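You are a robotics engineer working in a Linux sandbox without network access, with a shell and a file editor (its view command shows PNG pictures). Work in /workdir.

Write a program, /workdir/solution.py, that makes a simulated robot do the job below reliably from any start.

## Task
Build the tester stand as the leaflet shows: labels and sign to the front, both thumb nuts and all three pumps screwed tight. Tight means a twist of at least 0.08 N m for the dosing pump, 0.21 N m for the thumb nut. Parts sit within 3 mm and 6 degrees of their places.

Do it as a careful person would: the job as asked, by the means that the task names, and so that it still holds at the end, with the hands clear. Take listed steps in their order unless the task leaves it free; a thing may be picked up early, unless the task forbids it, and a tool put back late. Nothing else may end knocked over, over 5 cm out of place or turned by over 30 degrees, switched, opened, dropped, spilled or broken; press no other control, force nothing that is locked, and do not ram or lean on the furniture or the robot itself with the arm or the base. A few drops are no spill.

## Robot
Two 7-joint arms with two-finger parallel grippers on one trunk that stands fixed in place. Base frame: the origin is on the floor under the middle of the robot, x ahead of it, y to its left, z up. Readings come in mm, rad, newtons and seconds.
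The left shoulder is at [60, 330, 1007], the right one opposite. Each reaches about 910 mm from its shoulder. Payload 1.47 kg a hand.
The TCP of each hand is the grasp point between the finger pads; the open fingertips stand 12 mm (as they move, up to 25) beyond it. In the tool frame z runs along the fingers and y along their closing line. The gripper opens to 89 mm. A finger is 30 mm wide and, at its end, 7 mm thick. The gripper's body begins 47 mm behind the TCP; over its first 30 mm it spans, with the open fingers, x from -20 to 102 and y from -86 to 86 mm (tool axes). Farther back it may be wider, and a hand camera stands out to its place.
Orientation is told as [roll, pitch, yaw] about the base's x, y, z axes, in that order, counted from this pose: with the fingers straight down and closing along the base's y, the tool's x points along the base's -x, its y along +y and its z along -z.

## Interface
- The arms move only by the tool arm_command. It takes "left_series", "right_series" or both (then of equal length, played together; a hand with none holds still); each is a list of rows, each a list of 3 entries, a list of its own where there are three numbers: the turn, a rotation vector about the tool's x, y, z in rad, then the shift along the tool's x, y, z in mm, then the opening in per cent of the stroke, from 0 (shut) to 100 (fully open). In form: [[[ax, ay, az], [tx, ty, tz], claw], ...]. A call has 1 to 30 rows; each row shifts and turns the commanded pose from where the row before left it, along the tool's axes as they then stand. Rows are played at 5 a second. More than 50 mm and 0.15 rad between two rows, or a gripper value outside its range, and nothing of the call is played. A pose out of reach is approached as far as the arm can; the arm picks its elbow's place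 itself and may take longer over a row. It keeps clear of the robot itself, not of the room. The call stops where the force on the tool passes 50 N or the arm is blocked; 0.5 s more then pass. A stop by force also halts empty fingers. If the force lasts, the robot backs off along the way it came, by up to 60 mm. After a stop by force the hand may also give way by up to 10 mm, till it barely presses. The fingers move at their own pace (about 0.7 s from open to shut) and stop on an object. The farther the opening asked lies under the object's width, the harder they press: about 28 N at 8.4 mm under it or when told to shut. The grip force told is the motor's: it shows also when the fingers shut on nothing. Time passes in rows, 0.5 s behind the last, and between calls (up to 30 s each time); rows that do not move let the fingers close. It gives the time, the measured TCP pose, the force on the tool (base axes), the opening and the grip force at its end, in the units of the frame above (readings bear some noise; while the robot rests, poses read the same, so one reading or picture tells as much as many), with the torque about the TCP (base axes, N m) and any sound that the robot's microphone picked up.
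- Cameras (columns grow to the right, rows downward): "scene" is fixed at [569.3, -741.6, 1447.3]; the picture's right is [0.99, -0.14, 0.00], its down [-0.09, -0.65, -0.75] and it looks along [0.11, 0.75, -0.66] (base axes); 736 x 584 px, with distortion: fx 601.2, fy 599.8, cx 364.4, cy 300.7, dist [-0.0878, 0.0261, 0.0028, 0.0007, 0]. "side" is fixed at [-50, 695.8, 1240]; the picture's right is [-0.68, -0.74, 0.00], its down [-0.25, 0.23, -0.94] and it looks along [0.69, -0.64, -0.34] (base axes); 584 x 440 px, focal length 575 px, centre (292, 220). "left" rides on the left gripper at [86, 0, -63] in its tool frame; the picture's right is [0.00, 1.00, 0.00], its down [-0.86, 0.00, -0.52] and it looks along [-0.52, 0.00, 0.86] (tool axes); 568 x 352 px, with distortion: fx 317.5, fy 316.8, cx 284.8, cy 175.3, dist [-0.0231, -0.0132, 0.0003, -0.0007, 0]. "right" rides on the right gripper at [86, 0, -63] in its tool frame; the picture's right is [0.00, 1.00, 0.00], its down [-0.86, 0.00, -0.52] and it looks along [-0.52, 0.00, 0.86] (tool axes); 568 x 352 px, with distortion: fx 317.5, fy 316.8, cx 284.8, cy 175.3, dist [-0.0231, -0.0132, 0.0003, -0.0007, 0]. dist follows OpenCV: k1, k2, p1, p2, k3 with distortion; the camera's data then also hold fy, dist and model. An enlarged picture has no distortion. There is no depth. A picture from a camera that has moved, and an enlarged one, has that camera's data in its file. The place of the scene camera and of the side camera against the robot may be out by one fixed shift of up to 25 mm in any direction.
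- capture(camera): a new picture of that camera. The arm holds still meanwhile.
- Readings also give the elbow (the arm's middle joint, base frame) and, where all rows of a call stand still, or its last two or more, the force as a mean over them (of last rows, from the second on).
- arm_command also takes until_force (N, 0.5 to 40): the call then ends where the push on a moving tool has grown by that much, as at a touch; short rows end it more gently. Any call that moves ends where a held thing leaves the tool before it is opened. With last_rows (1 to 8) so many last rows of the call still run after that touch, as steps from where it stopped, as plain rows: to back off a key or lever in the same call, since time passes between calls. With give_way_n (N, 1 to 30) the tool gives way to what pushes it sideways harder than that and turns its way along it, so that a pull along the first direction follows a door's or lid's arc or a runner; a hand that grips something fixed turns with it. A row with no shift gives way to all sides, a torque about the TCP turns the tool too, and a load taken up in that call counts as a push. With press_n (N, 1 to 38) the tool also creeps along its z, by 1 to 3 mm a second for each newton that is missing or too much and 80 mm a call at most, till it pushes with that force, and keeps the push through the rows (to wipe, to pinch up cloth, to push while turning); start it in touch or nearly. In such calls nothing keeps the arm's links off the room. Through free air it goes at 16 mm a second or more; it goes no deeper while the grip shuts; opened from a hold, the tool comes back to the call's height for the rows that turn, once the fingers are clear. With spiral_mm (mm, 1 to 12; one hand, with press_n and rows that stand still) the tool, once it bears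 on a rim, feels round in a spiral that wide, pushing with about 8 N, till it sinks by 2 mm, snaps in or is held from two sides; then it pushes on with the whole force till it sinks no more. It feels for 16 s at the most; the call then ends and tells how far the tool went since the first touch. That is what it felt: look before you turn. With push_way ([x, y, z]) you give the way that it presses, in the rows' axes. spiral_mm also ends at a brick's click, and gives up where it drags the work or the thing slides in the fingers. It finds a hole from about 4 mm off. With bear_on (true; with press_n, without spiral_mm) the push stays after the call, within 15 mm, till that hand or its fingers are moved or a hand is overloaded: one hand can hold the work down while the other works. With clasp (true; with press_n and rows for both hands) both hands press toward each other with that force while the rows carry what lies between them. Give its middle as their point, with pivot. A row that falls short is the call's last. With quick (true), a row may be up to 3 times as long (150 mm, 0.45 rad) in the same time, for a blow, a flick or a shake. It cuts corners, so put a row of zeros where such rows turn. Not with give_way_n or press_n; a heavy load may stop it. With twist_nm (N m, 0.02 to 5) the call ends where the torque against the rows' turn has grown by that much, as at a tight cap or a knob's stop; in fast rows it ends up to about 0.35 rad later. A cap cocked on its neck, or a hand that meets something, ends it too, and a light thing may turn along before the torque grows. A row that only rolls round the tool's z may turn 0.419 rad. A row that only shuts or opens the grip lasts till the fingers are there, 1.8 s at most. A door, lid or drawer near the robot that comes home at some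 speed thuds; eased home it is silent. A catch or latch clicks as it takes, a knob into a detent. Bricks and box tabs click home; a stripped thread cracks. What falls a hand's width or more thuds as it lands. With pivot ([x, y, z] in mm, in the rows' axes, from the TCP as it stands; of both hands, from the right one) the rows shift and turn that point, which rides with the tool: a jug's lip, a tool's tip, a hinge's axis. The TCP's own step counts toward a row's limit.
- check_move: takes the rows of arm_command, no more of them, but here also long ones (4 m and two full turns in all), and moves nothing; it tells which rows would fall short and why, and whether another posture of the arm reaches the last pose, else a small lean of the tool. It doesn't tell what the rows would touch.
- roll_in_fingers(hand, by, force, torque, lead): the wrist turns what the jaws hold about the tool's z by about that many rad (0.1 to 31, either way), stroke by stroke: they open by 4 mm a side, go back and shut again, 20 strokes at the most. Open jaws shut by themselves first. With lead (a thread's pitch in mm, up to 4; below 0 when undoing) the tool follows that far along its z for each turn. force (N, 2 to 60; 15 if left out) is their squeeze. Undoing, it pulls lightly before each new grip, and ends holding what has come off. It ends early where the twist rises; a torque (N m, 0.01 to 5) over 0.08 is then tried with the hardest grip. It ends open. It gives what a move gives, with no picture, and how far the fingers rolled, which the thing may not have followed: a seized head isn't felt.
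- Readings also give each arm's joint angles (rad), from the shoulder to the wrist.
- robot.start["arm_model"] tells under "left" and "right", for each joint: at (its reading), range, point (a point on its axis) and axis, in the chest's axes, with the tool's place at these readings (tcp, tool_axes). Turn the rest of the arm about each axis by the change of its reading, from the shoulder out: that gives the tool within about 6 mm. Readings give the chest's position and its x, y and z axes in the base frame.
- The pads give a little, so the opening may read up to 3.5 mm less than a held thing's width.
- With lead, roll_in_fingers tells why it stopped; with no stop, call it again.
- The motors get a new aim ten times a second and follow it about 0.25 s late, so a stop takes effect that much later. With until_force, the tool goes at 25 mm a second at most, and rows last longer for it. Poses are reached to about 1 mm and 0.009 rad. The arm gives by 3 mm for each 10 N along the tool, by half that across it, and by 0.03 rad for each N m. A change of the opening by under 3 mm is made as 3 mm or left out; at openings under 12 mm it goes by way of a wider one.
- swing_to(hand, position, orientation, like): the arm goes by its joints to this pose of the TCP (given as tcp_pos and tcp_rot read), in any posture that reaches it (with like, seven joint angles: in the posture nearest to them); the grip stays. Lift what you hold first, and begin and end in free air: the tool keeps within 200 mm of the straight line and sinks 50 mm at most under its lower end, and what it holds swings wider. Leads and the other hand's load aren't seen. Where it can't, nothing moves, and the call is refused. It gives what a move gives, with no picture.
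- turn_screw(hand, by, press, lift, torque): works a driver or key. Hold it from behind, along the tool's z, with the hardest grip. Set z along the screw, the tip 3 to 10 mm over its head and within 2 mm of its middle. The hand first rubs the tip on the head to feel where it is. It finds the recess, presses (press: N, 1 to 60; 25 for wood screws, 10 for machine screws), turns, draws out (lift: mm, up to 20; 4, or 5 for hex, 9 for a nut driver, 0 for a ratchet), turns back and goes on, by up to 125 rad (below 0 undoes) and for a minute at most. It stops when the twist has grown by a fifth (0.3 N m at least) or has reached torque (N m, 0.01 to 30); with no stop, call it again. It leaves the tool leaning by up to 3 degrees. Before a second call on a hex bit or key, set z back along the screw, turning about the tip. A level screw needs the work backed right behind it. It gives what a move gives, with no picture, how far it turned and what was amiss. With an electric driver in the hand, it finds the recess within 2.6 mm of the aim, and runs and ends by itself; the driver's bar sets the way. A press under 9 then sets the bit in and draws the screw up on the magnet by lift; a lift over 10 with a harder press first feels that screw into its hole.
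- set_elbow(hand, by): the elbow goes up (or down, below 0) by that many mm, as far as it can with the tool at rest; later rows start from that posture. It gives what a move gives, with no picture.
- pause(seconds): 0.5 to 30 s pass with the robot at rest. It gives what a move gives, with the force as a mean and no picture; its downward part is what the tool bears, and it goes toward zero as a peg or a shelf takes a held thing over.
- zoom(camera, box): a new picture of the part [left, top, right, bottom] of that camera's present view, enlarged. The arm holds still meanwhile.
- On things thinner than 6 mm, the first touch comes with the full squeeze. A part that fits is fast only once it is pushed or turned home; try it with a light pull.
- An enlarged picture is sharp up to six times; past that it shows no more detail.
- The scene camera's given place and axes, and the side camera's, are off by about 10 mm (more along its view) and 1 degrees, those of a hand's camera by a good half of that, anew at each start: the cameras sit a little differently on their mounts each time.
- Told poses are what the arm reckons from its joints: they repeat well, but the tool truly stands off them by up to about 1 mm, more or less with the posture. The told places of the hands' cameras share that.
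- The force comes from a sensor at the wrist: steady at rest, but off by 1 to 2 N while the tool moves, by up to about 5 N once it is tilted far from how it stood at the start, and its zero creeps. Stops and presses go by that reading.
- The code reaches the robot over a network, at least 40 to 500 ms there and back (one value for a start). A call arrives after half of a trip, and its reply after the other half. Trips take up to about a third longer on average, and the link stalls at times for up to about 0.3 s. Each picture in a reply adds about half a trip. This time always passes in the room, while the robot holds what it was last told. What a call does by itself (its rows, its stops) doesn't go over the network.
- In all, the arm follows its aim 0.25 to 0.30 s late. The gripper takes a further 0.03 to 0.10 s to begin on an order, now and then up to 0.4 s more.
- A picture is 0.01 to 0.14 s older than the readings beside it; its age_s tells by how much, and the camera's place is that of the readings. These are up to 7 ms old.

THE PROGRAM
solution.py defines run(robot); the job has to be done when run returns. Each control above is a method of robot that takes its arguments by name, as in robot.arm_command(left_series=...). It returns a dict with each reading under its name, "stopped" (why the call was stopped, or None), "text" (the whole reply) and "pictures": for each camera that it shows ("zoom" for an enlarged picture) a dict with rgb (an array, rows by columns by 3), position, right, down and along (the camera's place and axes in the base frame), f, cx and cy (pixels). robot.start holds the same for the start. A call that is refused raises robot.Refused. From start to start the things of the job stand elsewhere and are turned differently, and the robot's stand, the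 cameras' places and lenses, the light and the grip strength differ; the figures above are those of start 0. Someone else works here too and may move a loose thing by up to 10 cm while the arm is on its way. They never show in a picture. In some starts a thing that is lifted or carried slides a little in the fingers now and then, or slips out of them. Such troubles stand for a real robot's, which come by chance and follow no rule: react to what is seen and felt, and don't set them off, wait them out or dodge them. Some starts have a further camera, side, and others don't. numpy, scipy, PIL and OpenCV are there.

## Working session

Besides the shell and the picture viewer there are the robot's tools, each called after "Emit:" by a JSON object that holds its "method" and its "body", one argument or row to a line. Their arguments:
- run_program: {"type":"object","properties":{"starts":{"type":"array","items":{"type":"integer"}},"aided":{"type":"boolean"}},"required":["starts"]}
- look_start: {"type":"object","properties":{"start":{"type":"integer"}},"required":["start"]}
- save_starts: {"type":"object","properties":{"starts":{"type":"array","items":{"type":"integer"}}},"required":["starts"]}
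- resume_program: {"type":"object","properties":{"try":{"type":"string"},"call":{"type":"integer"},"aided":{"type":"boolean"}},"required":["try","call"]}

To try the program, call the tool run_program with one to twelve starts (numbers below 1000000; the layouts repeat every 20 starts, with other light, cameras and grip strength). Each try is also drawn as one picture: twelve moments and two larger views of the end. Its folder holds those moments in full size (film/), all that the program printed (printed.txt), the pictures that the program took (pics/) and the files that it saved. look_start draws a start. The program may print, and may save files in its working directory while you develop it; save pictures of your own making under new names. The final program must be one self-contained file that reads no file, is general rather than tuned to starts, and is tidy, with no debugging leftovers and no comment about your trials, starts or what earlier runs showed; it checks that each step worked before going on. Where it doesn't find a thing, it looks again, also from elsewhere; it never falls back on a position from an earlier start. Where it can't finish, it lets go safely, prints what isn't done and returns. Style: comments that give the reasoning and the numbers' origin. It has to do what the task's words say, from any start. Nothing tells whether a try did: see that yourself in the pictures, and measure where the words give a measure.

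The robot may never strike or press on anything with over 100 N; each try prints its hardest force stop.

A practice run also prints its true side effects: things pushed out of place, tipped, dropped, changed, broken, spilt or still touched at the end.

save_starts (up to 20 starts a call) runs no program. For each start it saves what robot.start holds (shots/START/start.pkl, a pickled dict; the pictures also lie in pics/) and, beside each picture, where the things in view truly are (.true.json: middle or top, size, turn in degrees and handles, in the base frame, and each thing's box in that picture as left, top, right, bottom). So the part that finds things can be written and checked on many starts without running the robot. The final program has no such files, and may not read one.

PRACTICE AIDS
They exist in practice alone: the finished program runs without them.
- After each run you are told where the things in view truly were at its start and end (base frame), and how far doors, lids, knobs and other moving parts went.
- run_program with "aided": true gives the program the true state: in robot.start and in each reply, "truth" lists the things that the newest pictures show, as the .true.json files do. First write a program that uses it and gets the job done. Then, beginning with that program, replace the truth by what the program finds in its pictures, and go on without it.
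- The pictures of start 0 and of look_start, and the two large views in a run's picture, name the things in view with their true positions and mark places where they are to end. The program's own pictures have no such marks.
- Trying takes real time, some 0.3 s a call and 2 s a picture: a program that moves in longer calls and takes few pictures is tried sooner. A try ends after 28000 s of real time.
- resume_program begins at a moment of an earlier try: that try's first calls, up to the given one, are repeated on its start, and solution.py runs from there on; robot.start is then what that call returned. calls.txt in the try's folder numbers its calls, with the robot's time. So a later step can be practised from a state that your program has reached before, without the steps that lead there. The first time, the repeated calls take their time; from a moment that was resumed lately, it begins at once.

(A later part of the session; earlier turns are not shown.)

```bash
cd /workdir && cat dev/T dev/wrap.py dev/b.sh dev/res.py; ls runs | tail -30; dev/T 033_start56 185 300 m
```

```text
#!/bin/bash
# T RUN FROM TO : compact trace between calls
awk -v a=$2 -v b=$3 '/^[0-9]+ /{n=$1} n>=a && n<=b' /workdir/runs/$1/trace.txt | grep -v "# arc\|# align None" | sed 's/ q\[[^]]*\]//; s/ t=[0-9.]*//; s/arm_ //; s/ cpu [0-9.]*//; s/stopped in row/row/; s/the force on the tool changed by as much as was asked.*/touch/' | { [ -n "$4" ] && cat || sed 's/ M\[[^]]*\]//'; } | cut -c1-190


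# ---- dev wrapper ----
import pickle, time, traceback, os
np.set_printoptions(precision=2, suppress=True, linewidth=220)
_LOG, _TR, _JOB, _N = [], [], [], [0]
def note(*a):
    _TR.append('   # ' + ' '.join(str(x) for x in a))
def _state(job):
    who = lambda h: None if h is None else h.name
    return dict(parts=[(None if p.pose is None else (p.pose.p, p.pose.R), who(p.holder), p.lost, getattr(getattr(p, 'label', None), 'drawn', None)) for p in [job.base] + job.parts],
                fix=[(f.pose.p, f.pose.R) for f in job.fixtures], bench=job.bench,
                hands=[(h.pose.p, h.pose.R, h.width, h.opening, h.mount.p, h.mount.R, h in job.parked) for h in job.hands], offs=[h.offset for h in job.hands])
class _Spy:
    def __init__(s, r): s._r = r; s.start = r.start
    def __getattr__(s, name):
        f = getattr(s._r, name)
        if name == 'Refused': return f
        def call(**k):
            r = f(**k); _N[0] += 1
            hn = k.get('hand') or k.get('camera') or ('left' if 'left_series' in k else 'right')
            if hn not in ('left', 'right'): hn = 'left'
            rows = k.get(hn + '_series')
            line = '%d t=%.1f %s %s' % (_N[0], r.get('clock', 0), name[:4], hn[0])
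            if name == 'capture':
                line += ' shot %d' % len(_LOG)
                _LOG.append((_N[0], hn, _state(_JOB[0]), r["pictures"].get(hn), r.get("truth")))
            elif hn + '_tcp_pos' in r:
                P = Pose(r[hn + '_tcp_pos'], Rotation.from_euler('xyz', r[hn + '_tcp_rot']).as_matrix() @ DOWN)
                line += ' n=%d %s %s F%s M%s w=%.1f' % (len(rows or []), {a: b for a, b in k.items() if a in ('until_force', 'press_n', 'twist_nm', 'spiral_mm')} or '', P,
                    np.array(r[hn + '_wrist_force']), np.array(r[hn + '_moment']), r[hn + '_width'])
                line += ' q[%s]' % ' '.join('%.1f' % q for q in r[hn + '_joint angles'])
                if r['stopped']: line += ' STOP ' + r['stopped'][:110]
                line += ''.join(' | ' + l[:160] for l in r['text'].split('\n') if any(w in l for w in ('sound', 'out of reach', 'spiral', 'heard')))
            _TR.append(line)
            return r
        return call
def _traced(owner, name):
    f = owner[name] if isinstance(owner, dict) else getattr(owner, name)
    def g(*a, **k):
        t = time.process_time(); r = f(*a, **k)
        p = [x for x in a if isinstance(x, Part)]
        note(name, *[(x.name, x.pose) for x in p], r if not isinstance(r, float) else round(r, 2), 'cpu %.1f' % (time.process_time() - t), a[0].base.pose if name == 'align' else '')
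        return r
    owner.__setitem__(name, g) if isinstance(owner, dict) else setattr(owner, name, g)
for _n in ('refine', 'find', 'calibrate', 'face_label'): _traced(globals(), _n)
for _n in ('sight', 'align', 'arc'): _traced(Job, _n)
_init = Job.__init__
def _init2(self, robot):
    _init(self, robot); _JOB.append(self)
Job.__init__ = _init2
_persist = Job.persist
def _persist2(self, part, *a):
    note('==== STEP', part.name, 'call', _N[0]); _CK.append((_N[0], _state(self))); return _persist(self, part, *a)
Job.persist = _persist2
_CK = []
_print = print
def print(*a):
    note('PRINT', *a); _print('[%d]' % _N[0], ' '.join(map(str, a))[:110])
_run = run
def run(robot):
    t = time.time()
    try:
        _run(_Spy(robot))
    except Trouble as tr:
        note(traceback.format_exc()); _print("GAVE UP", tr)
    except Exception:
        note(traceback.format_exc()); _print(traceback.format_exc()[-500:])
    finally:
        _CK.append((_N[0], _state(_JOB[0])))
        _print('calls', _N[0], 'shots', len(_LOG), 'wall %.0f' % (time.time() - t))
        open('trace.txt', 'w').write('\n'.join(_TR)); pickle.dump((_LOG, _CK), open('log.pkl', 'wb'))
#!/bin/bash
cd /workdir; cat src/*.py dev/wrap.py "$@" > solution.py; python3 -c "import solution" && wc -l solution.py
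# usage: res.py RUN CHECKPOINT experiment.py   -> builds solution.py for resume_program, prints the call number
import sys,pickle,base64,subprocess,re
run,ck,exp=sys.argv[1],int(sys.argv[2]),sys.argv[3]
L,CK=pickle.load(open(f'/workdir/runs/{run}/log.pkl','rb'))
n,st=CK[ck]
s0=pickle.load(open('/workdir/shots/0/start.pkl','rb'))
start={k:v for k,v in s0.items() if k.endswith(('tcp_pos','tcp_rot','wrist_force','moment','width','elbow','angles')) or k=='chest position'}
start['pictures']={h:{k:[float(x) for x in s0['pictures'][h][k]] for k in('position','right','down','along')} for h in('left','right')}
src=open('/workdir/dev/com3.py').read(); ss=src[src.index('def setstate'):src.index('_C={}')]
import numpy as np
def plain(x):
    if isinstance(x,np.ndarray): return x.tolist()
    if isinstance(x,dict): return {k:plain(v) for k,v in x.items()}
    if isinstance(x,(list,tuple)): return [plain(v) for v in x]
    if isinstance(x,np.generic): return x.item()
    return x
open('/tmp/res_extra.py','w').write(f'''
_ST={plain(st)!r}
_ST['offs']=[np.array(o) for o in _ST.get('offs',[[0.,0,0]]*2)]
_START={plain(start)!r}
{ss}
def _run(spy):
    spy.start=_START
    job=Job(spy); setstate(job,_ST)
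    r=spy.pause(seconds=0.5)
    for h in job.hands: h.read(r)
    experiment(job)
'''+open(exp).read())
subprocess.run(['/workdir/dev/b.sh','/tmp/res_extra.py']); print('resume',run,'call',n, [c[0] for c in CK])
026_start42
026_start44
027_start44
028_start44
029_start41
029_start44
030_start44
031_start44
032_start42
032_start44
032_start45
032_start46
033_start47
033_start48
033_start49
033_start50
033_start51
033_start52
033_start53
033_start54
033_start55
033_start56
033_start57
033_start58
034_start49
035_start49
036_start49
037_start49
038_start49
039_start49
185 r n=17 {'press_n': 3.5, 'twist_nm': 0.2} (709.0, -126.9, 872.5; yaw 32.0, tilt 0.3) F[-1.2 -1.4  2.7] M[0.01 0.1  0.01] w=25.6
   # stroke thumb nut (10.2, -125.6, 104.6; yaw -12.8, tilt 0.3) 1092 False
186 r n=1  (708.8, -125.7, 870.8; yaw 32.3, tilt 0.2) F[ 0.4 -0.2  0.2] M[ 0.05  0.07 -0.01] w=38.0
187 r n=15  (709.4, -126.6, 871.2; yaw -12.8, tilt 0.1) F[ 0.5 -0.1  0.2] M[ 0.03  0.09 -0.01] w=38.0
188 r n=2  (709.5, -126.7, 873.3; yaw -12.9, tilt 0.1) F[ 0.4 -0.2  0.2] M[0.05 0.06 0.  ] w=38.0
189 r n=1  (709.9, -126.6, 873.2; yaw -12.9, tilt 0.3) F[2.2 0.2 0.4] M[ 0.12  0.05 -0.02] w=25.6
190 r n=17 {'press_n': 3.5, 'twist_nm': 0.2} (709.5, -126.3, 871.9; yaw 32.0, tilt 0.1) F[ 3.  -0.2  2.8] M[0.15 0.08 0.  ] w=25.6
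   # stroke thumb nut (10.0, -125.6, 103.3; yaw 32.1, tilt 0.0) 1408 False
191 r n=1  (708.9, -126.8, 870.0; yaw 32.2, tilt 0.1) F[ 0.3 -0.1  0.3] M[ 0.02  0.06 -0.01] w=38.0
192 r n=15  (709.1, -126.9, 870.2; yaw -13.0, tilt 0.3) F[ 0.2 -0.2  0.2] M[ 0.04  0.03 -0.01] w=38.0
193 r n=2  (709.3, -125.7, 873.4; yaw -13.1, tilt 0.3) F[0.2 0.2 0.3] M[-0.01  0.03 -0.01] w=38.0
194 r n=1  (709.6, -126.3, 873.3; yaw -13.1, tilt 0.2) F[ 0.1 -0.5  0.3] M[-0.03  0.03  0.  ] w=26.0
195 r n=17 {'press_n': 3.5, 'twist_nm': 0.2} (709.5, -126.6, 872.3; yaw 32.1, tilt 0.1) F[-1.2 -0.3  3.3] M[0.02 0.11 0.02] w=26.0
   # stroke thumb nut (11.0, -126.5, 102.5; yaw 77.3, tilt 0.3) 1722 False
196 r n=1  (709.4, -126.4, 870.2; yaw 32.1, tilt 0.1) F[ 0.4 -0.1  0.3] M[0.02 0.06 0.  ] w=38.4
197 r n=15  (709.6, -126.1, 870.3; yaw -12.7, tilt 0.1) F[0.3 0.1 0.2] M[ 0.    0.05 -0.01] w=38.4
198 r n=2  (709.3, -127.1, 873.2; yaw -12.8, tilt 0.1) F[0.5 0.  0.5] M[ 0.02  0.09 -0.01] w=38.4
199 r n=1  (709.5, -126.5, 873.0; yaw -12.7, tilt 0.2) F[1.6 1.9 0.6] M[ 0.03  0.05 -0.01] w=25.6
200 r n=17 {'press_n': 3.5, 'twist_nm': 0.2} (709.6, -126.6, 872.2; yaw 32.2, tilt 0.1) F[0.1 0.6 2.7] M[ 0.01  0.11 -0.04] w=26.0
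   # stroke thumb nut (10.0, -125.5, 101.5; yaw 122.2, tilt 0.0) 2038 False
201 r n=1  (709.0, -127.1, 870.2; yaw 32.3, tilt 0.1) F[0.5 0.2 0.5] M[-0.01  0.07 -0.01] w=38.4
202 r n=15  (709.8, -126.7, 870.9; yaw -13.1, tilt 0.0) F[0.4 0.  0.3] M[ 0.01  0.06 -0.01] w=38.4
203 r n=2  (708.7, -126.8, 873.0; yaw -12.8, tilt 0.0) F[0.4 0.  0. ] M[ 0.    0.06 -0.01] w=38.4
204 r n=1  (708.8, -126.4, 872.9; yaw -12.7, tilt 0.1) F[1.  0.9 0.1] M[0.04 0.08 0.  ] w=26.0
205 r n=17 {'press_n': 3.5, 'twist_nm': 0.2} (710.1, -126.6, 871.5; yaw -161.0, tilt 0.2) F[-0.4  1.2  0.4] M[ 0.    0.07 -0.38] w=26.4 STOP row 10 (right hand): the torque grew by the amoun
206 r n=2  (709.9, -126.7, 871.6; yaw -162.9, tilt 0.2) F[1.  0.6 0.4] M[0.02 0.1  0.09] w=26.0
207 r n=2  (709.8, -126.6, 871.7; yaw -165.1, tilt 0.2) F[ 1.9  0.6 -1.3] M[0.11 0.01 0.29] w=26.0
208 r n=2  (709.7, -126.6, 872.0; yaw -167.2, tilt 0.1) F[-0.2 -0.1 -1.4] M[0.02 0.03 0.31] w=26.4
209 r n=2  (709.9, -126.4, 872.2; yaw -169.4, tilt 0.1) F[-0.2 -0.6  0.3] M[-0.01  0.1   0.27] w=26.8
210 r n=2  (710.0, -126.5, 872.5; yaw -171.7, tilt 0.1) F[-0.3 -0.7  0.1] M[0.06 0.08 0.23] w=26.8
211 r n=2  (710.0, -126.5, 872.7; yaw -174.0, tilt 0.0) F[ 0.6 -0.1  0.4] M[0.03 0.09 0.25] w=27.2
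212 r n=2  (710.3, -126.5, 872.9; yaw -176.5, tilt 0.0) F[-0.1  0.   0.3] M[0.01 0.09 0.21] w=27.6
213 r n=2  (710.5, -126.5, 873.0; yaw -178.9, tilt 0.1) F[-0.7 -0.4  0.2] M[0.11 0.04 0.19] w=27.6
214 r n=9 {'press_n': 3.5, 'twist_nm': 0.2} (709.4, -126.6, 868.8; yaw 99.6, tilt 0.3) F[0.2 0.  0.3] M[0.02 0.   0.04] w=26.8 STOP row 5 (right hand): the torque grew by the amount asked; t
215 r n=2  (709.5, -126.5, 868.7; yaw 98.1, tilt 0.1) F[ 1.3 -0.2  0.3] M[0.03 0.16 0.29] w=26.8
216 r n=2  (709.5, -126.3, 868.6; yaw 95.8, tilt 0.1) F[ 0.  -0.2  0.1] M[0.03 0.18 0.26] w=27.2
217 r n=2  (709.5, -126.8, 868.6; yaw 93.6, tilt 0.2) F[-0.4 -0.3  0.3] M[ 0.05 -0.02  0.25] w=27.2
218 r n=2  (709.5, -127.1, 868.6; yaw 91.1, tilt 0.1) F[ 0.9 -0.5  0.3] M[0.03 0.14 0.21] w=27.6
219 r n=2  (709.5, -126.8, 868.6; yaw 88.7, tilt 0.1) F[-0.6  0.3  0.3] M[0.04 0.13 0.21] w=27.6
220 r n=2  (709.7, -127.1, 868.6; yaw 86.2, tilt 0.1) F[-0.8 -0.8  0.2] M[0.01 0.01 0.17] w=27.6
221 r n=2  (709.6, -126.9, 868.6; yaw 83.9, tilt 0.2) F[-0.2 -0.5  0.1] M[ 0.05 -0.05  0.12] w=28.0
222 r n=2  (709.6, -127.0, 868.6; yaw 81.8, tilt 0.2) F[ 0.9 -0.1  0.3] M[ 0.   -0.01  0.11] w=28.0
223 r n=4 {'press_n': 3.5, 'twist_nm': 0.2} (709.7, -126.3, 867.8; yaw 53.2, tilt 0.3) F[-0.3 -0.4  0.2] M[0.07 0.07 0.02] w=26.8 STOP row 4 (right hand): the torque grew by the amount asked
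224 r n=2  (709.7, -126.3, 867.9; yaw 51.2, tilt 0.3) F[ 0.6 -0.6  0.2] M[0.08 0.1  0.27] w=27.2
225 r n=2  (709.7, -126.3, 868.0; yaw 48.7, tilt 0.3) F[ 0.7 -0.2  0.3] M[-0.03  0.08  0.24] w=27.2
226 r n=2  (709.9, -126.1, 868.0; yaw 46.3, tilt 0.3) F[1.3 0.3 0.4] M[0.05 0.1  0.13] w=27.6
227 r n=2  (709.9, -126.2, 868.0; yaw 44.0, tilt 0.3) F[0.6 0.2 0.3] M[-0.05  0.05  0.18] w=27.6
228 r n=2  (709.9, -126.2, 868.0; yaw 41.7, tilt 0.4) F[1.  0.3 0.1] M[-0.07  0.04  0.15] w=27.6
229 r n=2  (710.0, -126.2, 868.0; yaw 39.3, tilt 0.4) F[ 0.9 -0.6  0.1] M[0.07 0.1  0.14] w=28.0
230 r n=2  (710.0, -126.1, 867.9; yaw 37.1, tilt 0.4) F[ 0.6 -0.3  0.2] M[0.02 0.06 0.16] w=28.0
231 r n=2  (710.1, -126.1, 867.9; yaw 34.7, tilt 0.4) F[ 0.5 -0.2  0.2] M[0.01 0.04 0.13] w=28.0
   # stroke thumb nut (11.2, -124.6, 96.3; yaw 169.7, tilt 0.4) 2350 False
232 r n=1  (710.1, -126.1, 867.9; yaw 34.7, tilt 0.4) F[ 0.7 -0.2  0.3] M[ 0.04  0.1  -0.01] w=38.8
233 r n=15  (709.8, -126.7, 867.4; yaw -10.6, tilt 0.4) F[ 0.1 -0.2 -0.1] M[ 0.04  0.02 -0.01] w=38.8
234 r n=2  (709.9, -126.8, 873.8; yaw -10.7, tilt 0.2) F[ 0.3 -0.2  0.1] M[ 0.04  0.05 -0.01] w=38.8
235 r n=1  (709.8, -126.6, 873.7; yaw -10.7, tilt 0.2) F[-0.2  0.1  1. ] M[-0.02  0.12 -0.04] w=28.0
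236 r n=17 {'press_n': 3.5, 'twist_nm': 0.2} (709.6, -126.8, 872.2; yaw -38.1, tilt 0.1) F[1.3 0.4 0. ] M[0.   0.05 0.01] w=26.8 STOP row 3 (right hand): the torque grew by the amount asked;
237 r n=2  (709.5, -126.7, 872.3; yaw -40.3, tilt 0.0) F[-0.7 -0.3  0.1] M[0.   0.12 0.19] w=27.2
238 r n=2  (709.8, -127.0, 872.3; yaw -42.3, tilt 0.1) F[0.7 0.1 0.3] M[0.07 0.01 0.23] w=27.2
239 r n=2  (709.8, -126.9, 872.4; yaw -44.5, tilt 0.1) F[-0.9 -0.4  0.2] M[-0.01  0.1   0.2 ] w=27.6
240 r n=2  (709.8, -126.9, 872.5; yaw -46.9, tilt 0.2) F[ 0.4 -0.1  0.2] M[0.05 0.02 0.18] w=27.6
241 r n=2  (709.8, -127.0, 872.6; yaw -49.2, tilt 0.2) F[-0.2 -0.4  0.3] M[-0.02  0.15  0.17] w=28.0
242 r n=2  (709.8, -127.0, 872.7; yaw -51.5, tilt 0.1) F[0.5 0.3 0.2] M[-0.04  0.12  0.15] w=28.0
243 r n=2  (710.2, -127.1, 873.1; yaw -54.1, tilt 0.0) F[-0.1 -0.6  0.1] M[0.03 0.05 0.11] w=28.0
244 r n=2  (710.0, -126.9, 873.2; yaw -56.3, tilt 0.1) F[ 0.4 -0.2 -0.1] M[0.05 0.06 0.1 ] w=28.0
245 r n=15 {'press_n': 3.5, 'twist_nm': 0.2} (709.6, -127.8, 872.6; yaw -85.2, tilt 0.2) F[ 0.1 -0.7  0. ] M[0.01 0.08 0.  ] w=27.2 STOP row 4 (right hand): the torque grew by the amount ask
246 r n=2  (709.6, -127.4, 872.6; yaw -86.8, tilt 0.1) F[-1.5 -2.3  0.8] M[-0.05  0.15  0.23] w=27.2
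247 r n=2  (709.5, -126.7, 872.7; yaw -89.3, tilt 0.1) F[-0.6  0.4  0.7] M[0.05 0.1  0.19] w=27.6
248 r n=2  (709.5, -127.2, 872.6; yaw -91.7, tilt 0.1) F[-0.8 -1.   2.6] M[0.02 0.07 0.2 ] w=27.6
249 r n=2  (709.4, -126.9, 872.5; yaw -93.9, tilt 0.1) F[0.9 0.2 2.5] M[0.04 0.12 0.18] w=28.0
250 r n=2  (709.4, -127.2, 872.5; yaw -96.3, tilt 0.1) F[-0.2 -0.5  0.9] M[-0.02 -0.06  0.12] w=28.0
251 r n=2  (709.4, -126.7, 872.4; yaw -98.6, tilt 0.1) F[0.2 0.5 0.5] M[-0.01  0.12  0.13] w=28.0
252 r n=2  (709.4, -127.5, 872.2; yaw -101.1, tilt 0.2) F[0.2 0.3 0.4] M[0.04 0.11 0.09] w=28.0
253 r n=2  (709.3, -127.7, 872.2; yaw -103.3, tilt 0.1) F[ 1.  -0.1  0.1] M[0.02 0.07 0.07] w=28.0
254 r n=13 {'press_n': 3.5, 'twist_nm': 0.2} (708.8, -127.3, 870.6; yaw -133.6, tilt 0.2) F[ 0.1 -0.7  0.3] M[-0.01  0.07 -0.04] w=27.6 STOP row 4 (right hand): the torque grew by the amount
255 r n=2  (708.8, -127.3, 870.7; yaw -135.1, tilt 0.3) F[ 0.1 -2.1  0.2] M[0.06 0.14 0.17] w=27.6
256 r n=2  (709.1, -127.0, 870.7; yaw -137.3, tilt 0.3) F[ 0.7 -2.3  0.3] M[-0.02  0.12  0.2 ] w=27.6
257 r n=2  (709.3, -126.8, 871.0; yaw -139.6, tilt 0.3) F[ 0.2 -0.3  0.1] M[-0.04  0.04  0.18] w=28.0
258 r n=2  (709.2, -126.8, 871.2; yaw -142.1, tilt 0.2) F[ 0.2 -0.5 -0.1] M[0.02 0.1  0.16] w=28.0
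259 r n=2  (709.2, -126.8, 871.5; yaw -144.4, tilt 0.2) F[ 0.3 -0.1  0.4] M[-0.01  0.07  0.1 ] w=28.0
260 r n=2  (709.2, -126.7, 871.7; yaw -146.9, tilt 0.3) F[0.3 0.4 0.1] M[-0.06  0.09  0.09] w=28.0
261 r n=2  (709.2, -126.7, 871.9; yaw -149.0, tilt 0.3) F[-0.1  0.1 -0.1] M[0.   0.06 0.06] w=28.0
262 r n=2  (709.3, -126.7, 872.1; yaw -151.7, tilt 0.3) F[ 0.1 -0.5  0. ] M[ 0.1   0.18 -0.05] w=27.6
263 r n=10 {'press_n': 3.5, 'twist_nm': 0.2} (709.1, -126.6, 870.7; yaw -173.9, tilt 0.4) F[ 0.  -0.7 -0.1] M[-0.03  0.14  0.  ] w=26.8 STOP row 3 (right hand): the torque grew by the amount
264 r n=2  (709.9, -126.7, 870.6; yaw -175.8, tilt 0.5) F[-1.6 -0.3  0.1] M[0.12 0.07 0.2 ] w=27.2
265 r n=2  (709.9, -126.7, 870.7; yaw -178.0, tilt 0.5) F[0.8 0.1 0.1] M[0.03 0.11 0.27] w=27.2
266 r n=2  (709.8, -126.7, 870.8; yaw 179.7, tilt 0.4) F[-0.1  0.1  0.2] M[0.02 0.06 0.25] w=27.6
267 r n=2  (709.8, -126.7, 870.9; yaw 177.2, tilt 0.4) F[0.3 0.  0. ] M[0.09 0.12 0.16] w=27.6
268 r n=2  (709.8, -126.7, 871.0; yaw 175.0, tilt 0.4) F[0.3 0.1 0.2] M[0.02 0.09 0.18] w=28.0
269 r n=2  (709.7, -126.8, 871.1; yaw 172.5, tilt 0.5) F[ 0.  -0.1  0.1] M[-0.07  0.09  0.13] w=28.0
270 r n=2  (709.4, -126.8, 871.2; yaw 170.1, tilt 0.6) F[ 0.4  0.  -0.2] M[0.04 0.12 0.12] w=28.0
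271 r n=2  (709.4, -126.8, 871.3; yaw 168.0, tilt 0.6) F[0.2 0.3 0.3] M[-0.03  0.08  0.12] w=28.0
272 r n=8 {'press_n': 3.5, 'twist_nm': 0.2} (710.5, -127.8, 870.3; yaw 137.9, tilt 0.4) F[1.1 0.  0.2] M[-0.01  0.07  0.  ] w=27.2 STOP row 4 (right hand): the torque grew by the amount aske
273 r n=2  (710.2, -127.6, 870.3; yaw 135.9, tilt 0.4) F[-1.1  0.   0.5] M[0.01 0.1  0.23] w=27.6
274 r n=2  (710.2, -127.7, 870.4; yaw 133.5, tilt 0.4) F[-0.5 -0.3  0.2] M[0.06 0.03 0.2 ] w=27.6
275 r n=2  (710.1, -127.6, 870.5; yaw 131.0, tilt 0.4) F[-0.9 -0.4 -0.1] M[0.   0.08 0.19] w=27.6
276 r n=2  (710.0, -127.6, 870.6; yaw 128.8, tilt 0.4) F[-0.9 -0.5  0.2] M[0.03 0.01 0.17] w=28.0
277 r n=2  (710.2, -128.0, 870.7; yaw 126.5, tilt 0.4) F[-0.9 -1.1  0.2] M[0.06 0.03 0.14] w=28.0
278 r n=2  (710.1, -127.9, 870.7; yaw 124.0, tilt 0.4) F[ 0.3 -0.2  0.2] M[ 0.12 -0.02  0.05] w=28.0
279 r n=2  (710.3, -128.2, 870.6; yaw 122.1, tilt 0.5) F[-2.6 -1.   0.8] M[0.01 0.14 0.1 ] w=28.0
280 r n=2  (710.7, -128.9, 870.9; yaw 119.5, tilt 0.5) F[-2.6 -2.5  1.2] M[0.01 0.07 0.06] w=27.6
281 r n=6 {'press_n': 3.5, 'twist_nm': 0.2} (709.5, -127.8, 869.2; yaw 95.9, tilt 0.7) F[1.4 0.8 0.2] M[0.01 0.1  0.09] w=26.8 STOP row 3 (right hand): the torque grew by the amount asked; t
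282 r n=2  (709.5, -128.0, 869.1; yaw 93.8, tilt 0.6) F[ 0.4 -0.2  0. ] M[0.04 0.17 0.25] w=27.2
283 r n=2  (709.4, -127.9, 868.9; yaw 91.5, tilt 0.7) F[ 2.2  0.3 -2. ] M[0.09 0.1  0.17] w=27.2
284 r n=2  (709.4, -127.9, 868.9; yaw 89.4, tilt 0.7) F[-0.8 -0.4 -1.9] M[-0.02 -0.06  0.25] w=27.6
285 r n=2  (709.3, -127.9, 868.9; yaw 87.0, tilt 0.7) F[ 0.9 -0.2 -3. ] M[0.05 0.05 0.2 ] w=27.6
286 r n=2  (709.3, -128.2, 868.8; yaw 84.4, tilt 0.6) F[-0.5 -0.7 -2.4] M[0.03 0.07 0.21] w=27.6
287 r n=2  (709.4, -128.2, 868.6; yaw 82.3, tilt 0.5) F[-0.9 -0.5 -2.2] M[0.02 0.08 0.19] w=28.0
288 r n=2  (709.3, -128.3, 868.6; yaw 80.0, tilt 0.5) F[-0.7 -0.5 -2.5] M[-0.02  0.03  0.16] w=28.0
289 r n=2  (709.2, -128.3, 868.6; yaw 77.6, tilt 0.4) F[ 0.2 -0.2 -2.7] M[-0.03  0.03  0.12] w=28.0
290 r n=4 {'press_n': 3.5, 'twist_nm': 0.2} (711.3, -124.7, 868.9; yaw 47.5, tilt 0.7) F[-0.5  1.7  0. ] M[-0.09  0.01  0.01] w=27.2 STOP row 4 (right hand): the torque grew by the amount as
291 r n=2  (711.1, -125.2, 868.9; yaw 45.4, tilt 0.9) F[2.8 1.5 0.2] M[ 0.03 -0.01  0.24] w=27.2
292 r n=2  (710.5, -125.6, 868.9; yaw 43.2, tilt 1.0) F[3.5 1.5 0.2] M[ 0.01 -0.02  0.21] w=27.6
293 r n=2  (710.4, -125.9, 868.8; yaw 40.7, tilt 0.7) F[-0.7 -0.4  0.2] M[-0.02  0.17  0.09] w=27.6
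294 r n=2  (710.8, -125.5, 868.7; yaw 38.3, tilt 0.6) F[ 3.1 -1.   0.6] M[-0.05  0.09  0.06] w=27.6
295 r n=2  (710.5, -125.8, 868.7; yaw 36.0, tilt 0.6) F[ 3.1 -1.9  1.6] M[0.   0.05 0.15] w=28.0
296 r n=2  (710.6, -125.8, 868.6; yaw 34.1, tilt 0.4) F[ 3.1 -1.9  1.5] M[-0.01  0.03  0.16] w=28.0
297 r n=2  (710.5, -126.0, 868.4; yaw 31.3, tilt 0.6) F[ 2.9 -2.2  1.4] M[-0.1   0.    0.08] w=28.0
298 r n=2  (710.7, -126.0, 868.0; yaw 29.2, tilt 0.4) F[ 3.  -2.4  2.1] M[0.04 0.04 0.06] w=27.6
   # stroke thumb nut (10.6, -125.3, 95.2; yaw -150.3, tilt 0.5) 2670 False
299 r n=1  (709.6, -125.0, 867.0; yaw 29.1, tilt 0.9) F[ 0.6 -0.2  0.1] M[ 0.03  0.09 -0.02] w=38.8
300 r n=15  (709.9, -125.5, 867.3; yaw -15.6, tilt 0.9) F[ 0.6 -0.2 -0.1] M[ 0.04  0.09 -0.02] w=38.8
```

```bash
cd /workdir && dev/T 033_start56 405 470 | cut -c1-200 | head -120
```

```text
405 r n=2  (709.8, -126.5, 869.0; yaw -142.2, tilt 0.2) F[ 0.7 -0.1 -0.1] w=27.2
406 r n=2  (709.8, -126.6, 868.8; yaw -144.6, tilt 0.3) F[ 0.6 -0.3  0.1] w=27.6
407 r n=2  (709.8, -126.6, 868.8; yaw -146.8, tilt 0.3) F[ 0.5 -0.1 -0.1] w=27.6
408 r n=2  (709.9, -126.6, 868.7; yaw -149.2, tilt 0.2) F[ 0.7  0.4 -0.2] w=27.6
409 r n=2  (709.8, -126.6, 868.7; yaw -151.8, tilt 0.2) F[0.5 0.3 0. ] w=28.0
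410 r n=10 {'press_n': 3.5, 'twist_nm': 0.2} (709.3, -126.5, 867.3; yaw 137.2, tilt 0.3) F[-2.5  0.5  1.2] w=26.0 STOP row 5 (right hand): the torque grew by the amount asked; the commanded 
411 r n=2  (709.6, -126.8, 867.2; yaw 135.2, tilt 0.1) F[-2.9  1.2  1. ] w=26.4
412 r n=2  (710.2, -127.2, 867.3; yaw 133.0, tilt 0.3) F[-3.1  0.1  0.9] w=26.4
413 r n=2  (710.5, -127.6, 867.3; yaw 130.7, tilt 0.3) F[-3.1 -0.4  1. ] w=26.8
414 r n=2  (710.4, -128.0, 867.2; yaw 128.2, tilt 0.2) F[-1.3 -2.   1.3] w=27.2
415 r n=2  (710.5, -128.3, 867.2; yaw 125.7, tilt 0.4) F[ 0.  -2.2  1.8] w=27.2
416 r n=2  (710.4, -128.2, 867.2; yaw 123.5, tilt 0.3) F[-0.6 -2.5  1.9] w=27.6
417 r n=2  (710.3, -128.2, 867.2; yaw 121.2, tilt 0.3) F[-0.8 -2.4  2.2] w=27.6
418 r n=2  (710.3, -128.3, 867.2; yaw 119.0, tilt 0.2) F[-0.6 -2.4  2.4] w=27.6
419 r n=6 {'press_n': 3.5, 'twist_nm': 0.2} (710.6, -126.1, 867.4; yaw 32.1, tilt 0.2) F[-0.3 -0.3  3.5] w=27.6
   # stroke thumb nut (12.0, -125.6, 96.1; yaw -12.5, tilt 0.4) 3612 False
420 r n=1  (710.6, -127.6, 866.3; yaw 31.4, tilt 0.2) F[ 1.8 -1.   2.5] w=38.4
421 r n=15  (711.2, -128.0, 866.4; yaw -12.5, tilt 0.2) F[ 1.6 -0.6  2.6] w=38.8
422 r n=2  (708.8, -125.5, 872.1; yaw -12.5, tilt 0.2) F[ 0.9  0.  -0.1] w=38.4
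423 r n=1  (708.7, -126.5, 872.2; yaw -12.6, tilt 0.1) F[ 0.8 -1.3 -0.1] w=27.6
424 r n=17 {'press_n': 3.5, 'twist_nm': 0.2} (708.2, -124.9, 870.8; yaw -49.4, tilt 0.1) F[ 0.4 -0.6  0.8] w=26.8 STOP row 3 (right hand): the torque grew by the amount asked; the commanded 
425 r n=2  (708.1, -124.6, 870.8; yaw -51.3, tilt 0.1) F[ 0.7 -0.2  0.1] w=26.8
426 r n=2  (708.2, -124.6, 870.7; yaw -53.4, tilt 0.1) F[ 0.2 -0.5  0.5] w=27.2
427 r n=2  (708.2, -124.5, 870.7; yaw -55.6, tilt 0.1) F[ 0.1 -0.3  0.5] w=27.6
428 r n=2  (708.4, -124.7, 870.7; yaw -57.9, tilt 0.1) F[1.6 1.5 0.2] w=27.6
429 r n=2  (708.4, -124.5, 870.6; yaw -60.5, tilt 0.3) F[2.6 2.4 0. ] w=27.6
430 r n=2  (708.5, -124.6, 870.6; yaw -62.6, tilt 0.3) F[ 3.3  2.2 -0.2] w=28.0
431 r n=2  (708.8, -124.8, 870.7; yaw -65.2, tilt 0.2) F[0.6 0.8 0.3] w=28.0
432 r n=2  (709.1, -125.3, 870.7; yaw -67.6, tilt 0.3) F[ 1.2 -0.1 -0.3] w=28.0
433 r n=14 {'press_n': 3.5, 'twist_nm': 0.2} (709.9, -126.2, 868.2; yaw -136.6, tilt 0.5) F[ 1.2 -1.4 -0.2] w=26.4 STOP row 4 (right hand): the torque grew by the amount asked; the commanded
434 r n=2  (710.0, -126.0, 868.2; yaw -138.8, tilt 0.5) F[ 1.9 -0.5 -0.1] w=26.4
435 r n=2  (710.0, -126.2, 868.2; yaw -141.3, tilt 0.3) F[ 1.3 -0.2  0.2] w=26.8
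436 r n=2  (710.0, -126.2, 868.2; yaw -143.5, tilt 0.3) F[ 0.8 -0.3 -0.1] w=27.2
437 r n=2  (710.1, -126.2, 868.3; yaw -145.8, tilt 0.3) F[ 0.9 -0.1 -0.1] w=27.2
438 r n=2  (710.1, -126.2, 868.4; yaw -148.2, tilt 0.3) F[ 0.7 -0.2 -0.1] w=27.6
439 r n=2  (710.0, -126.3, 868.4; yaw -150.5, tilt 0.3) F[ 0.5 -0.3  0. ] w=27.6
440 r n=2  (710.0, -126.3, 868.4; yaw -153.0, tilt 0.3) F[ 0.7 -0.1 -0.1] w=28.0
441 r n=2  (710.1, -126.3, 868.5; yaw -155.2, tilt 0.3) F[ 0.9 -0.4  0.1] w=28.0
442 r n=10 {'press_n': 3.5, 'twist_nm': 0.2} (710.7, -127.8, 867.5; yaw 134.4, tilt 0.6) F[-1.3  0.2  0.2] w=26.0 STOP row 5 (right hand): the torque grew by the amount asked; the commanded 
443 r n=2  (711.0, -128.2, 867.4; yaw 132.5, tilt 0.5) F[-0.5  1.6 -0.3] w=26.4
444 r n=2  (711.1, -128.6, 867.5; yaw 130.0, tilt 0.5) F[-3.1  0.1  0.4] w=26.8
445 r n=2  (711.2, -129.0, 867.6; yaw 127.7, tilt 0.9) F[-0.2 -1.9  1.3] w=26.8
446 r n=2  (711.2, -129.1, 867.6; yaw 125.4, tilt 0.7) F[-1.2 -2.7  2.2] w=27.2
447 r n=2  (711.1, -129.1, 867.5; yaw 123.2, tilt 0.6) F[-1.4 -3.   2.4] w=27.6
448 r n=2  (711.0, -129.1, 867.5; yaw 121.1, tilt 0.7) F[-1.4 -2.6  2.6] w=27.6
449 r n=2  (710.9, -129.4, 867.6; yaw 118.5, tilt 0.7) F[-0.2 -2.6  2.4] w=27.6
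450 r n=2  (710.6, -129.1, 867.6; yaw 116.0, tilt 0.7) F[-1.2 -2.7  2.5] w=27.6
451 r n=6 {'press_n': 3.5, 'twist_nm': 0.2} (709.7, -126.8, 867.4; yaw 42.9, tilt 0.5) F[ 1.  -0.1  1. ] w=26.0 STOP row 5 (right hand): the torque grew by the amount asked; the commanded po
452 r n=2  (709.7, -126.9, 867.4; yaw 41.0, tilt 0.3) F[ 1.1 -0.2 -0.1] w=26.4
453 r n=2  (709.7, -126.8, 867.4; yaw 38.7, tilt 0.3) F[ 0.9 -0.2  0. ] w=26.8
454 r n=2  (709.7, -126.8, 867.3; yaw 36.4, tilt 0.2) F[ 0.9 -0.3 -0.1] w=26.8
455 r n=2  (709.8, -126.8, 867.3; yaw 34.0, tilt 0.3) F[ 1.  -0.8  0.2] w=27.2
456 r n=2  (709.8, -126.9, 867.3; yaw 31.6, tilt 0.3) F[ 0.8 -0.2 -0.1] w=27.6
457 r n=2  (709.8, -126.9, 867.3; yaw 29.4, tilt 0.1) F[ 0.6 -0.1  0.2] w=27.6
458 r n=2  (709.5, -127.0, 867.4; yaw 26.8, tilt 0.4) F[ 0.4 -0.2 -0.1] w=27.6
459 r n=2  (709.5, -126.9, 867.4; yaw 24.5, tilt 0.4) F[ 1.4 -0.3  0.1] w=27.6
   # stroke thumb nut (11.4, -127.0, 96.3; yaw 24.4, tilt 0.5) 3935 False
460 r n=1  (709.5, -126.9, 867.3; yaw 24.5, tilt 0.4) F[ 0.6 -0.2  0. ] w=38.8
461 r n=15  (709.3, -126.6, 866.5; yaw -20.8, tilt 0.3) F[0.7 0.2 0.6] w=38.8
462 r n=2  (709.8, -127.1, 874.4; yaw -20.9, tilt 0.3) F[0.7 0.  0.1] w=38.8
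463 r n=1  (709.4, -126.9, 874.4; yaw -20.9, tilt 0.3) F[ 0.2 -0.7  0. ] w=28.0
464 r n=17 {'press_n': 3.5, 'twist_nm': 0.2} (709.5, -126.9, 872.7; yaw -52.2, tilt 0.3) F[ 0.4  0.4 -0.1] w=26.8 STOP row 3 (right hand): the torque grew by the amount asked; the commanded 
465 r n=2  (709.6, -127.0, 872.7; yaw -54.1, tilt 0.1) F[2.2 0.7 0.1] w=27.2
466 r n=2  (709.6, -127.0, 872.9; yaw -56.4, tilt 0.1) F[ 0.9  0.5 -0.1] w=27.2
467 r n=2  (709.7, -127.3, 873.1; yaw -58.7, tilt 0.1) F[ 0.3  0.5 -0.1] w=27.6
468 r n=2  (709.8, -127.4, 873.5; yaw -60.9, tilt 0.0) F[ 0.  -0.5 -0.1] w=27.6
469 r n=2  (709.8, -127.4, 873.7; yaw -63.3, tilt 0.1) F[ 1.   0.1 -0.1] w=28.0
470 r n=2  (709.7, -127.6, 873.9; yaw -65.6, tilt 0.4) F[ 0.8 -0.5 -0.2] w=28.0
```

```bash
cd /workdir && grep -n "STEP\|PRINT" runs/033_start54/trace.txt | tail -22; dev/T 033_start54 395 470 | cut -c1-170 | head -130
```

```text
98:   # ==== STEP orange bottle call 44
119:   # PRINT trouble: the orange bottle stopped 4.9 mm above its seat
145:   # ==== STEP green bottle call 74
173:   # ==== STEP yellow bottle call 92
201:   # ==== STEP locking plate call 110
230:   # ==== STEP thumb nut call 130
311:   # ==== STEP thumb nut call 192
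348:   # PRINT trouble: the thumb nut stopped 12.4 mm above its seat
436:   # ==== STEP dosing pump call 288
513:   # ==== STEP dosing pump call 346
588:   # ==== STEP dosing pump call 402
607:   # PRINT trouble: the dosing pump stopped 5.0 mm above its seat
627:   # PRINT trouble: the dosing pump stopped 3.8 mm above its seat
647:   # PRINT trouble: the dosing pump stopped 3.7 mm above its seat
667:   # PRINT trouble: the dosing pump stopped 4.2 mm above its seat
686:   # PRINT trouble: the dosing pump stopped 4.3 mm above its seat
766:   # PRINT trouble: the stand can't be made out
775:   # PRINT trouble: the stand can't be made out
784:   # PRINT trouble: the stand can't be made out
793:   # PRINT trouble: the stand can't be made out
802:   # PRINT trouble: the stand can't be made out
811:    note('==== STEP', part.name, 'call', _N[0]); _CK.append((_N[0], _state(self))); return _persist(self, part, *a)
395 r n=2  (708.8, -0.1, 878.0; yaw -169.8, tilt 3.9) F[0.3 0.4 0. ] w=30.3
396 r n=2  (708.6, -0.6, 878.1; yaw -172.4, tilt 3.7) F[0.  0.3 0.1] w=30.3
397 r n=2  (708.5, -0.3, 878.1; yaw -174.1, tilt 3.8) F[ 0.1  0.5 -0.2] w=30.3
398 r n=2  (708.8, -0.3, 878.1; yaw -176.6, tilt 3.8) F[-0.1  0.9  0.5] w=30.9
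   # stroke dosing pump (10.1, -0.6, 107.4; yaw 3.4, tilt 2.2) 716 True
399 r n=1  (708.8, -0.3, 878.1; yaw -177.1, tilt 3.7) F[0.8 0.9 0. ] w=42.9
400 r n=5  (708.0, -0.4, 948.4; yaw -177.0, tilt 7.0) F[ 0.4  0.9 -0.3] w=42.9
   # TIGHT dosing pump turned 716 yaw 3
401 r n=26  (596.7, -1.3, 958.5; yaw 0.1, tilt 24.0) F[ 0.7  1.3 -1.2] w=88.8
402 capt r shot 46
   # refine ('dosing pump', (10.1, -0.1, 106.2; yaw 3.4, tilt 0.3)) 0.82 
   # check dosing pump False 0.1 -0.8 (0.1, -0.1, -0.8; yaw -0.0, tilt 0.3)
   # ==== STEP dosing pump call 402
403 r n=26  (747.3, -230.5, 932.6; yaw -178.5, tilt 18.0) F[ 0.9  0.8 -0.2] w=88.8
404 capt r shot 47
   # refine ('dosing pump', (754.6, -231.1, 832.7; yaw -0.2, tilt 0.0)) 0.9 
405 r n=1  (747.4, -230.5, 932.6; yaw -178.4, tilt 18.0) F[ 0.9  0.8 -0.3] w=43.5
406 r n=2  (746.3, -229.5, 916.9; yaw 179.8, tilt 18.0) F[ 0.7  0.8 -0.4] w=43.5
407 r n=15 {'until_force': 4.0} (746.9, -230.0, 862.3; yaw 180.0, tilt 18.0) F[ 0.7  0.9 -0.4] w=43.5
408 r n=1  (747.0, -230.1, 862.7; yaw 180.0, tilt 18.0) F[ 0.9  0.7 -0.2] w=30.9
409 r n=24 {'until_force': 12.0} (746.2, -229.9, 954.0; yaw 179.9, tilt 17.9) F[ 0.6  0.8 -0.8] w=30.9
410 r n=17  (699.8, 71.5, 988.4; yaw -179.7, tilt 18.9) F[ 1.   0.8 -0.3] w=30.9
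411 capt r shot 48
   # refine ('dosing pump', (-2.2, -0.1, 31.0; yaw 180.0, tilt 18.0)) 0.76 
   # sight ('dosing pump', (-2.2, -0.1, 31.0; yaw 180.0, tilt 18.0)) None 
412 r n=3  (702.0, 72.9, 969.8; yaw -179.7, tilt 18.1) F[ 0.3  0.9 -0.9] w=30.9
413 r n=24 {'until_force': 4.0} (702.3, 73.2, 888.2; yaw -179.7, tilt 18.1) F[0.8 0.9 0. ] w=30.9 STOP row 24 (right hand): touch
414 r n=2  (702.4, 73.3, 890.4; yaw -179.7, tilt 18.1) F[ 1.2  0.6 -0.8] w=30.9
415 r n=6 {'until_force': 4.0} (702.3, 73.4, 888.5; yaw -179.7, tilt 18.1) F[ 0.6  0.6 -0.1] w=30.9 STOP row 4 (right hand): touch
   # short dosing pump 5.0
   # PRINT trouble: the dosing pump stopped 5.0 mm above its seat
416 r n=8  (701.2, 72.4, 981.3; yaw -179.8, tilt 18.8) F[ 0.5  1.  -0.6] w=30.9
417 r n=2  (701.3, 71.6, 986.5; yaw -179.8, tilt 18.8) F[ 0.6  0.7 -1.1] w=30.9
418 capt r shot 49
419 l n=21  (584.1, 150.5, 1021.6; yaw -35.0, tilt 28.9) F[ 0.  -0.3 -0.9] w=88.8
420 capt l shot 50
421 l n=21  (480.3, 400.2, 1021.1; yaw 179.9, tilt 0.0) F[ 0.2 -0.4 -0.6] w=88.8
   # refine ('dosing pump', (-2.6, -0.2, 31.4; yaw 180.0, tilt 17.4)) 0.62 
   # refine ('dosing pump', (-2.3, -0.2, 31.6; yaw 180.0, tilt 16.4)) 0.62 
   # sight ('dosing pump', (-2.6, -0.2, 31.4; yaw 180.0, tilt 17.4)) None 
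422 r n=3  (702.0, 71.9, 969.7; yaw -179.9, tilt 17.7) F[ 0.7  0.5 -0.7] w=30.9
423 r n=2  (703.1, 71.6, 971.1; yaw -179.9, tilt 17.8) F[ 0.6  0.5 -0.5] w=30.9
424 r n=2  (702.1, 72.2, 969.9; yaw -179.9, tilt 17.7) F[ 0.7  0.8 -1. ] w=30.9
425 r n=2  (702.4, 71.9, 970.8; yaw -179.8, tilt 17.6) F[ 1.   1.  -0.4] w=30.9
426 r n=24 {'until_force': 4.0} (704.4, 72.2, 888.5; yaw -179.7, tilt 17.9) F[0.9 0.9 0.1] w=30.9 STOP row 24 (right hand): touch
427 r n=2  (704.2, 72.3, 890.6; yaw -179.7, tilt 17.9) F[ 1.1  1.2 -0.8] w=30.9
428 r n=6 {'until_force': 4.0} (704.1, 72.4, 888.2; yaw -179.8, tilt 17.8) F[0.7 1.  0.7] w=30.9 STOP row 5 (right hand): touch
   # short dosing pump 3.8
   # PRINT trouble: the dosing pump stopped 3.8 mm above its seat
429 r n=8  (703.3, 71.8, 981.1; yaw -179.8, tilt 18.1) F[ 1.1  0.6 -0.6] w=30.9
430 r n=2  (702.2, 70.1, 987.7; yaw -179.8, tilt 18.6) F[ 0.8  0.7 -0.4] w=30.9
431 capt r shot 51
432 l n=21  (584.4, 149.9, 1021.9; yaw -35.0, tilt 28.9) F[-0.2 -0.2 -0.9] w=88.8
433 capt l shot 52
434 l n=21  (479.7, 400.0, 1021.1; yaw -180.0, tilt 0.1) F[-0.1 -0.6 -0.2] w=88.8
   # refine ('dosing pump', (-2.5, -0.2, 31.5; yaw 180.0, tilt 17.4)) 0.65 
   # refine ('dosing pump', (0.3, -0.3, 32.0; yaw 180.0, tilt 13.0)) 0.53 
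   # sight ('dosing pump', (-2.5, -0.2, 31.5; yaw 180.0, tilt 17.4)) None 
435 r n=3  (703.4, 72.1, 969.7; yaw -179.7, tilt 17.8) F[ 1.   0.6 -0.7] w=30.9
436 r n=2  (703.3, 71.2, 970.8; yaw 179.7, tilt 18.2) F[ 0.3  0.5 -0.6] w=30.9
437 r n=2  (703.1, 71.8, 970.0; yaw -179.8, tilt 17.7) F[ 0.5  0.9 -0.6] w=30.9
438 r n=2  (703.3, 71.8, 970.4; yaw -179.8, tilt 17.8) F[ 0.2  1.  -0.2] w=30.9
439 r n=24 {'until_force': 4.0} (705.5, 72.9, 888.3; yaw -179.7, tilt 17.9) F[ 0.3  0.3 -0.3] w=30.9 STOP row 24 (right hand): touch
440 r n=2  (705.5, 72.8, 890.5; yaw -179.7, tilt 17.9) F[ 0.8  0.6 -0.7] w=30.9
441 r n=6 {'until_force': 4.0} (705.3, 72.9, 888.1; yaw -179.7, tilt 17.8) F[ 0.1  0.5 -0.2] w=30.9 STOP row 3 (right hand): touch
   # short dosing pump 3.7
   # PRINT trouble: the dosing pump stopped 3.7 mm above its seat
442 r n=8  (704.0, 71.7, 981.1; yaw -179.8, tilt 18.6) F[ 0.3  0.6 -0.5] w=30.9
443 r n=2  (700.0, 71.0, 987.6; yaw -179.7, tilt 18.3) F[ 0.5  0.6 -0.3] w=30.9
444 capt r shot 53
445 l n=21  (582.3, 150.6, 1021.7; yaw -35.0, tilt 28.9) F[-0.3  0.  -0.8] w=88.8
446 capt l shot 54
447 l n=21  (479.2, 400.8, 1021.0; yaw 179.9, tilt 0.2) F[-0.3 -0.6 -0.3] w=88.8
   # refine ('dosing pump', (-2.5, -0.2, 31.4; yaw 180.0, tilt 17.8)) 0.69 
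   # refine ('dosing pump', (-2.4, -0.3, 31.4; yaw 180.0, tilt 17.6)) 0.68 
   # sight ('dosing pump', (-2.5, -0.2, 31.4; yaw 180.0, tilt 17.8)) None 
448 r n=3  (702.1, 72.4, 970.0; yaw -179.7, tilt 18.0) F[ 0.7  0.8 -0.7] w=30.9
449 r n=2  (701.0, 72.5, 969.8; yaw -179.8, tilt 17.4) F[ 0.3  0.6 -0.7] w=30.9
450 r n=2  (701.9, 72.1, 969.8; yaw -179.7, tilt 18.0) F[ 0.7  0.7 -0.8] w=30.9
451 r n=2  (700.8, 72.4, 970.5; yaw -179.7, tilt 17.9) F[ 0.3  0.8 -0.6] w=30.9
452 r n=24 {'until_force': 4.0} (701.2, 73.3, 888.5; yaw 179.8, tilt 17.9) F[0.7 0.9 0.2] w=30.9 STOP row 23 (right hand): touch
453 r n=2  (701.1, 73.6, 890.6; yaw 179.8, tilt 17.9) F[ 0.6  0.9 -0.8] w=30.9
454 r n=6 {'until_force': 4.0} (700.8, 73.3, 888.3; yaw 179.8, tilt 17.9) F[ 0.5  0.7 -0.1] w=30.9 STOP row 3 (right hand): touch
   # short dosing pump 4.2
   # PRINT trouble: the dosing pump stopped 4.2 mm above its seat
455 r n=8  (700.7, 71.9, 982.1; yaw 179.9, tilt 18.3) F[ 0.3  0.6 -0.2] w=30.9
456 r n=2  (701.0, 73.0, 985.8; yaw -179.6, tilt 18.8) F[ 1.1  0.7 -0.8] w=30.9
457 capt r shot 55
458 l n=21  (583.8, 151.9, 1020.0; yaw -35.1, tilt 29.2) F[-0.9 -0.2 -0.9] w=88.8
459 capt l shot 56
460 l n=21  (479.0, 400.5, 1022.1; yaw -179.9, tilt 0.3) F[-0.5 -0.5 -0.3] w=88.8
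   # refine ('dosing pump', (-2.4, -0.2, 31.2; yaw 180.0, tilt 17.6)) 0.7 
   # refine ('dosing pump', (-2.1, -0.2, 31.3; yaw 180.0, tilt 16.6)) 0.68 
   # sight ('dosing pump', (-2.4, -0.2, 31.2; yaw 180.0, tilt 17.6)) None 
461 r n=3  (702.1, 72.7, 970.0; yaw -179.6, tilt 17.6) F[ 0.9  0.8 -0.4] w=30.9
462 r n=2  (702.4, 73.6, 969.9; yaw 179.9, tilt 18.2) F[ 0.4  0.6 -1. ] w=30.9
463 r n=2  (702.5, 73.7, 969.8; yaw -179.6, tilt 17.6) F[ 0.9  0.9 -0.7] w=30.9
464 r n=24 {'until_force': 4.0} (701.8, 74.4, 888.4; yaw -179.5, tilt 17.6) F[0.8 0.8 0.2] w=30.9 STOP row 24 (right hand): touch
465 r n=2  (702.0, 74.4, 890.4; yaw -179.6, tilt 17.6) F[ 0.7  0.6 -0.9] w=30.9
466 r n=6 {'until_force': 4.0} (701.9, 74.4, 888.1; yaw -179.5, tilt 17.8) F[0.9 1.2 0.1] w=30.9 STOP row 5 (right hand): touch
   # short dosing pump 4.3
   # PRINT trouble: the dosing pump stopped 4.3 mm above its seat
467 r n=8  (700.8, 74.0, 982.0; yaw -179.5, tilt 18.3) F[ 0.6  0.8 -0.6] w=30.9
468 r n=2  (701.1, 70.3, 985.9; yaw 180.0, tilt 18.3) F[ 0.7  0.5 -0.8] w=30.9
469 capt r shot 57
470 l n=21  (583.9, 150.0, 1019.7; yaw -35.1, tilt 28.8) F[-0.7  0.1 -0.8] w=88.8
```

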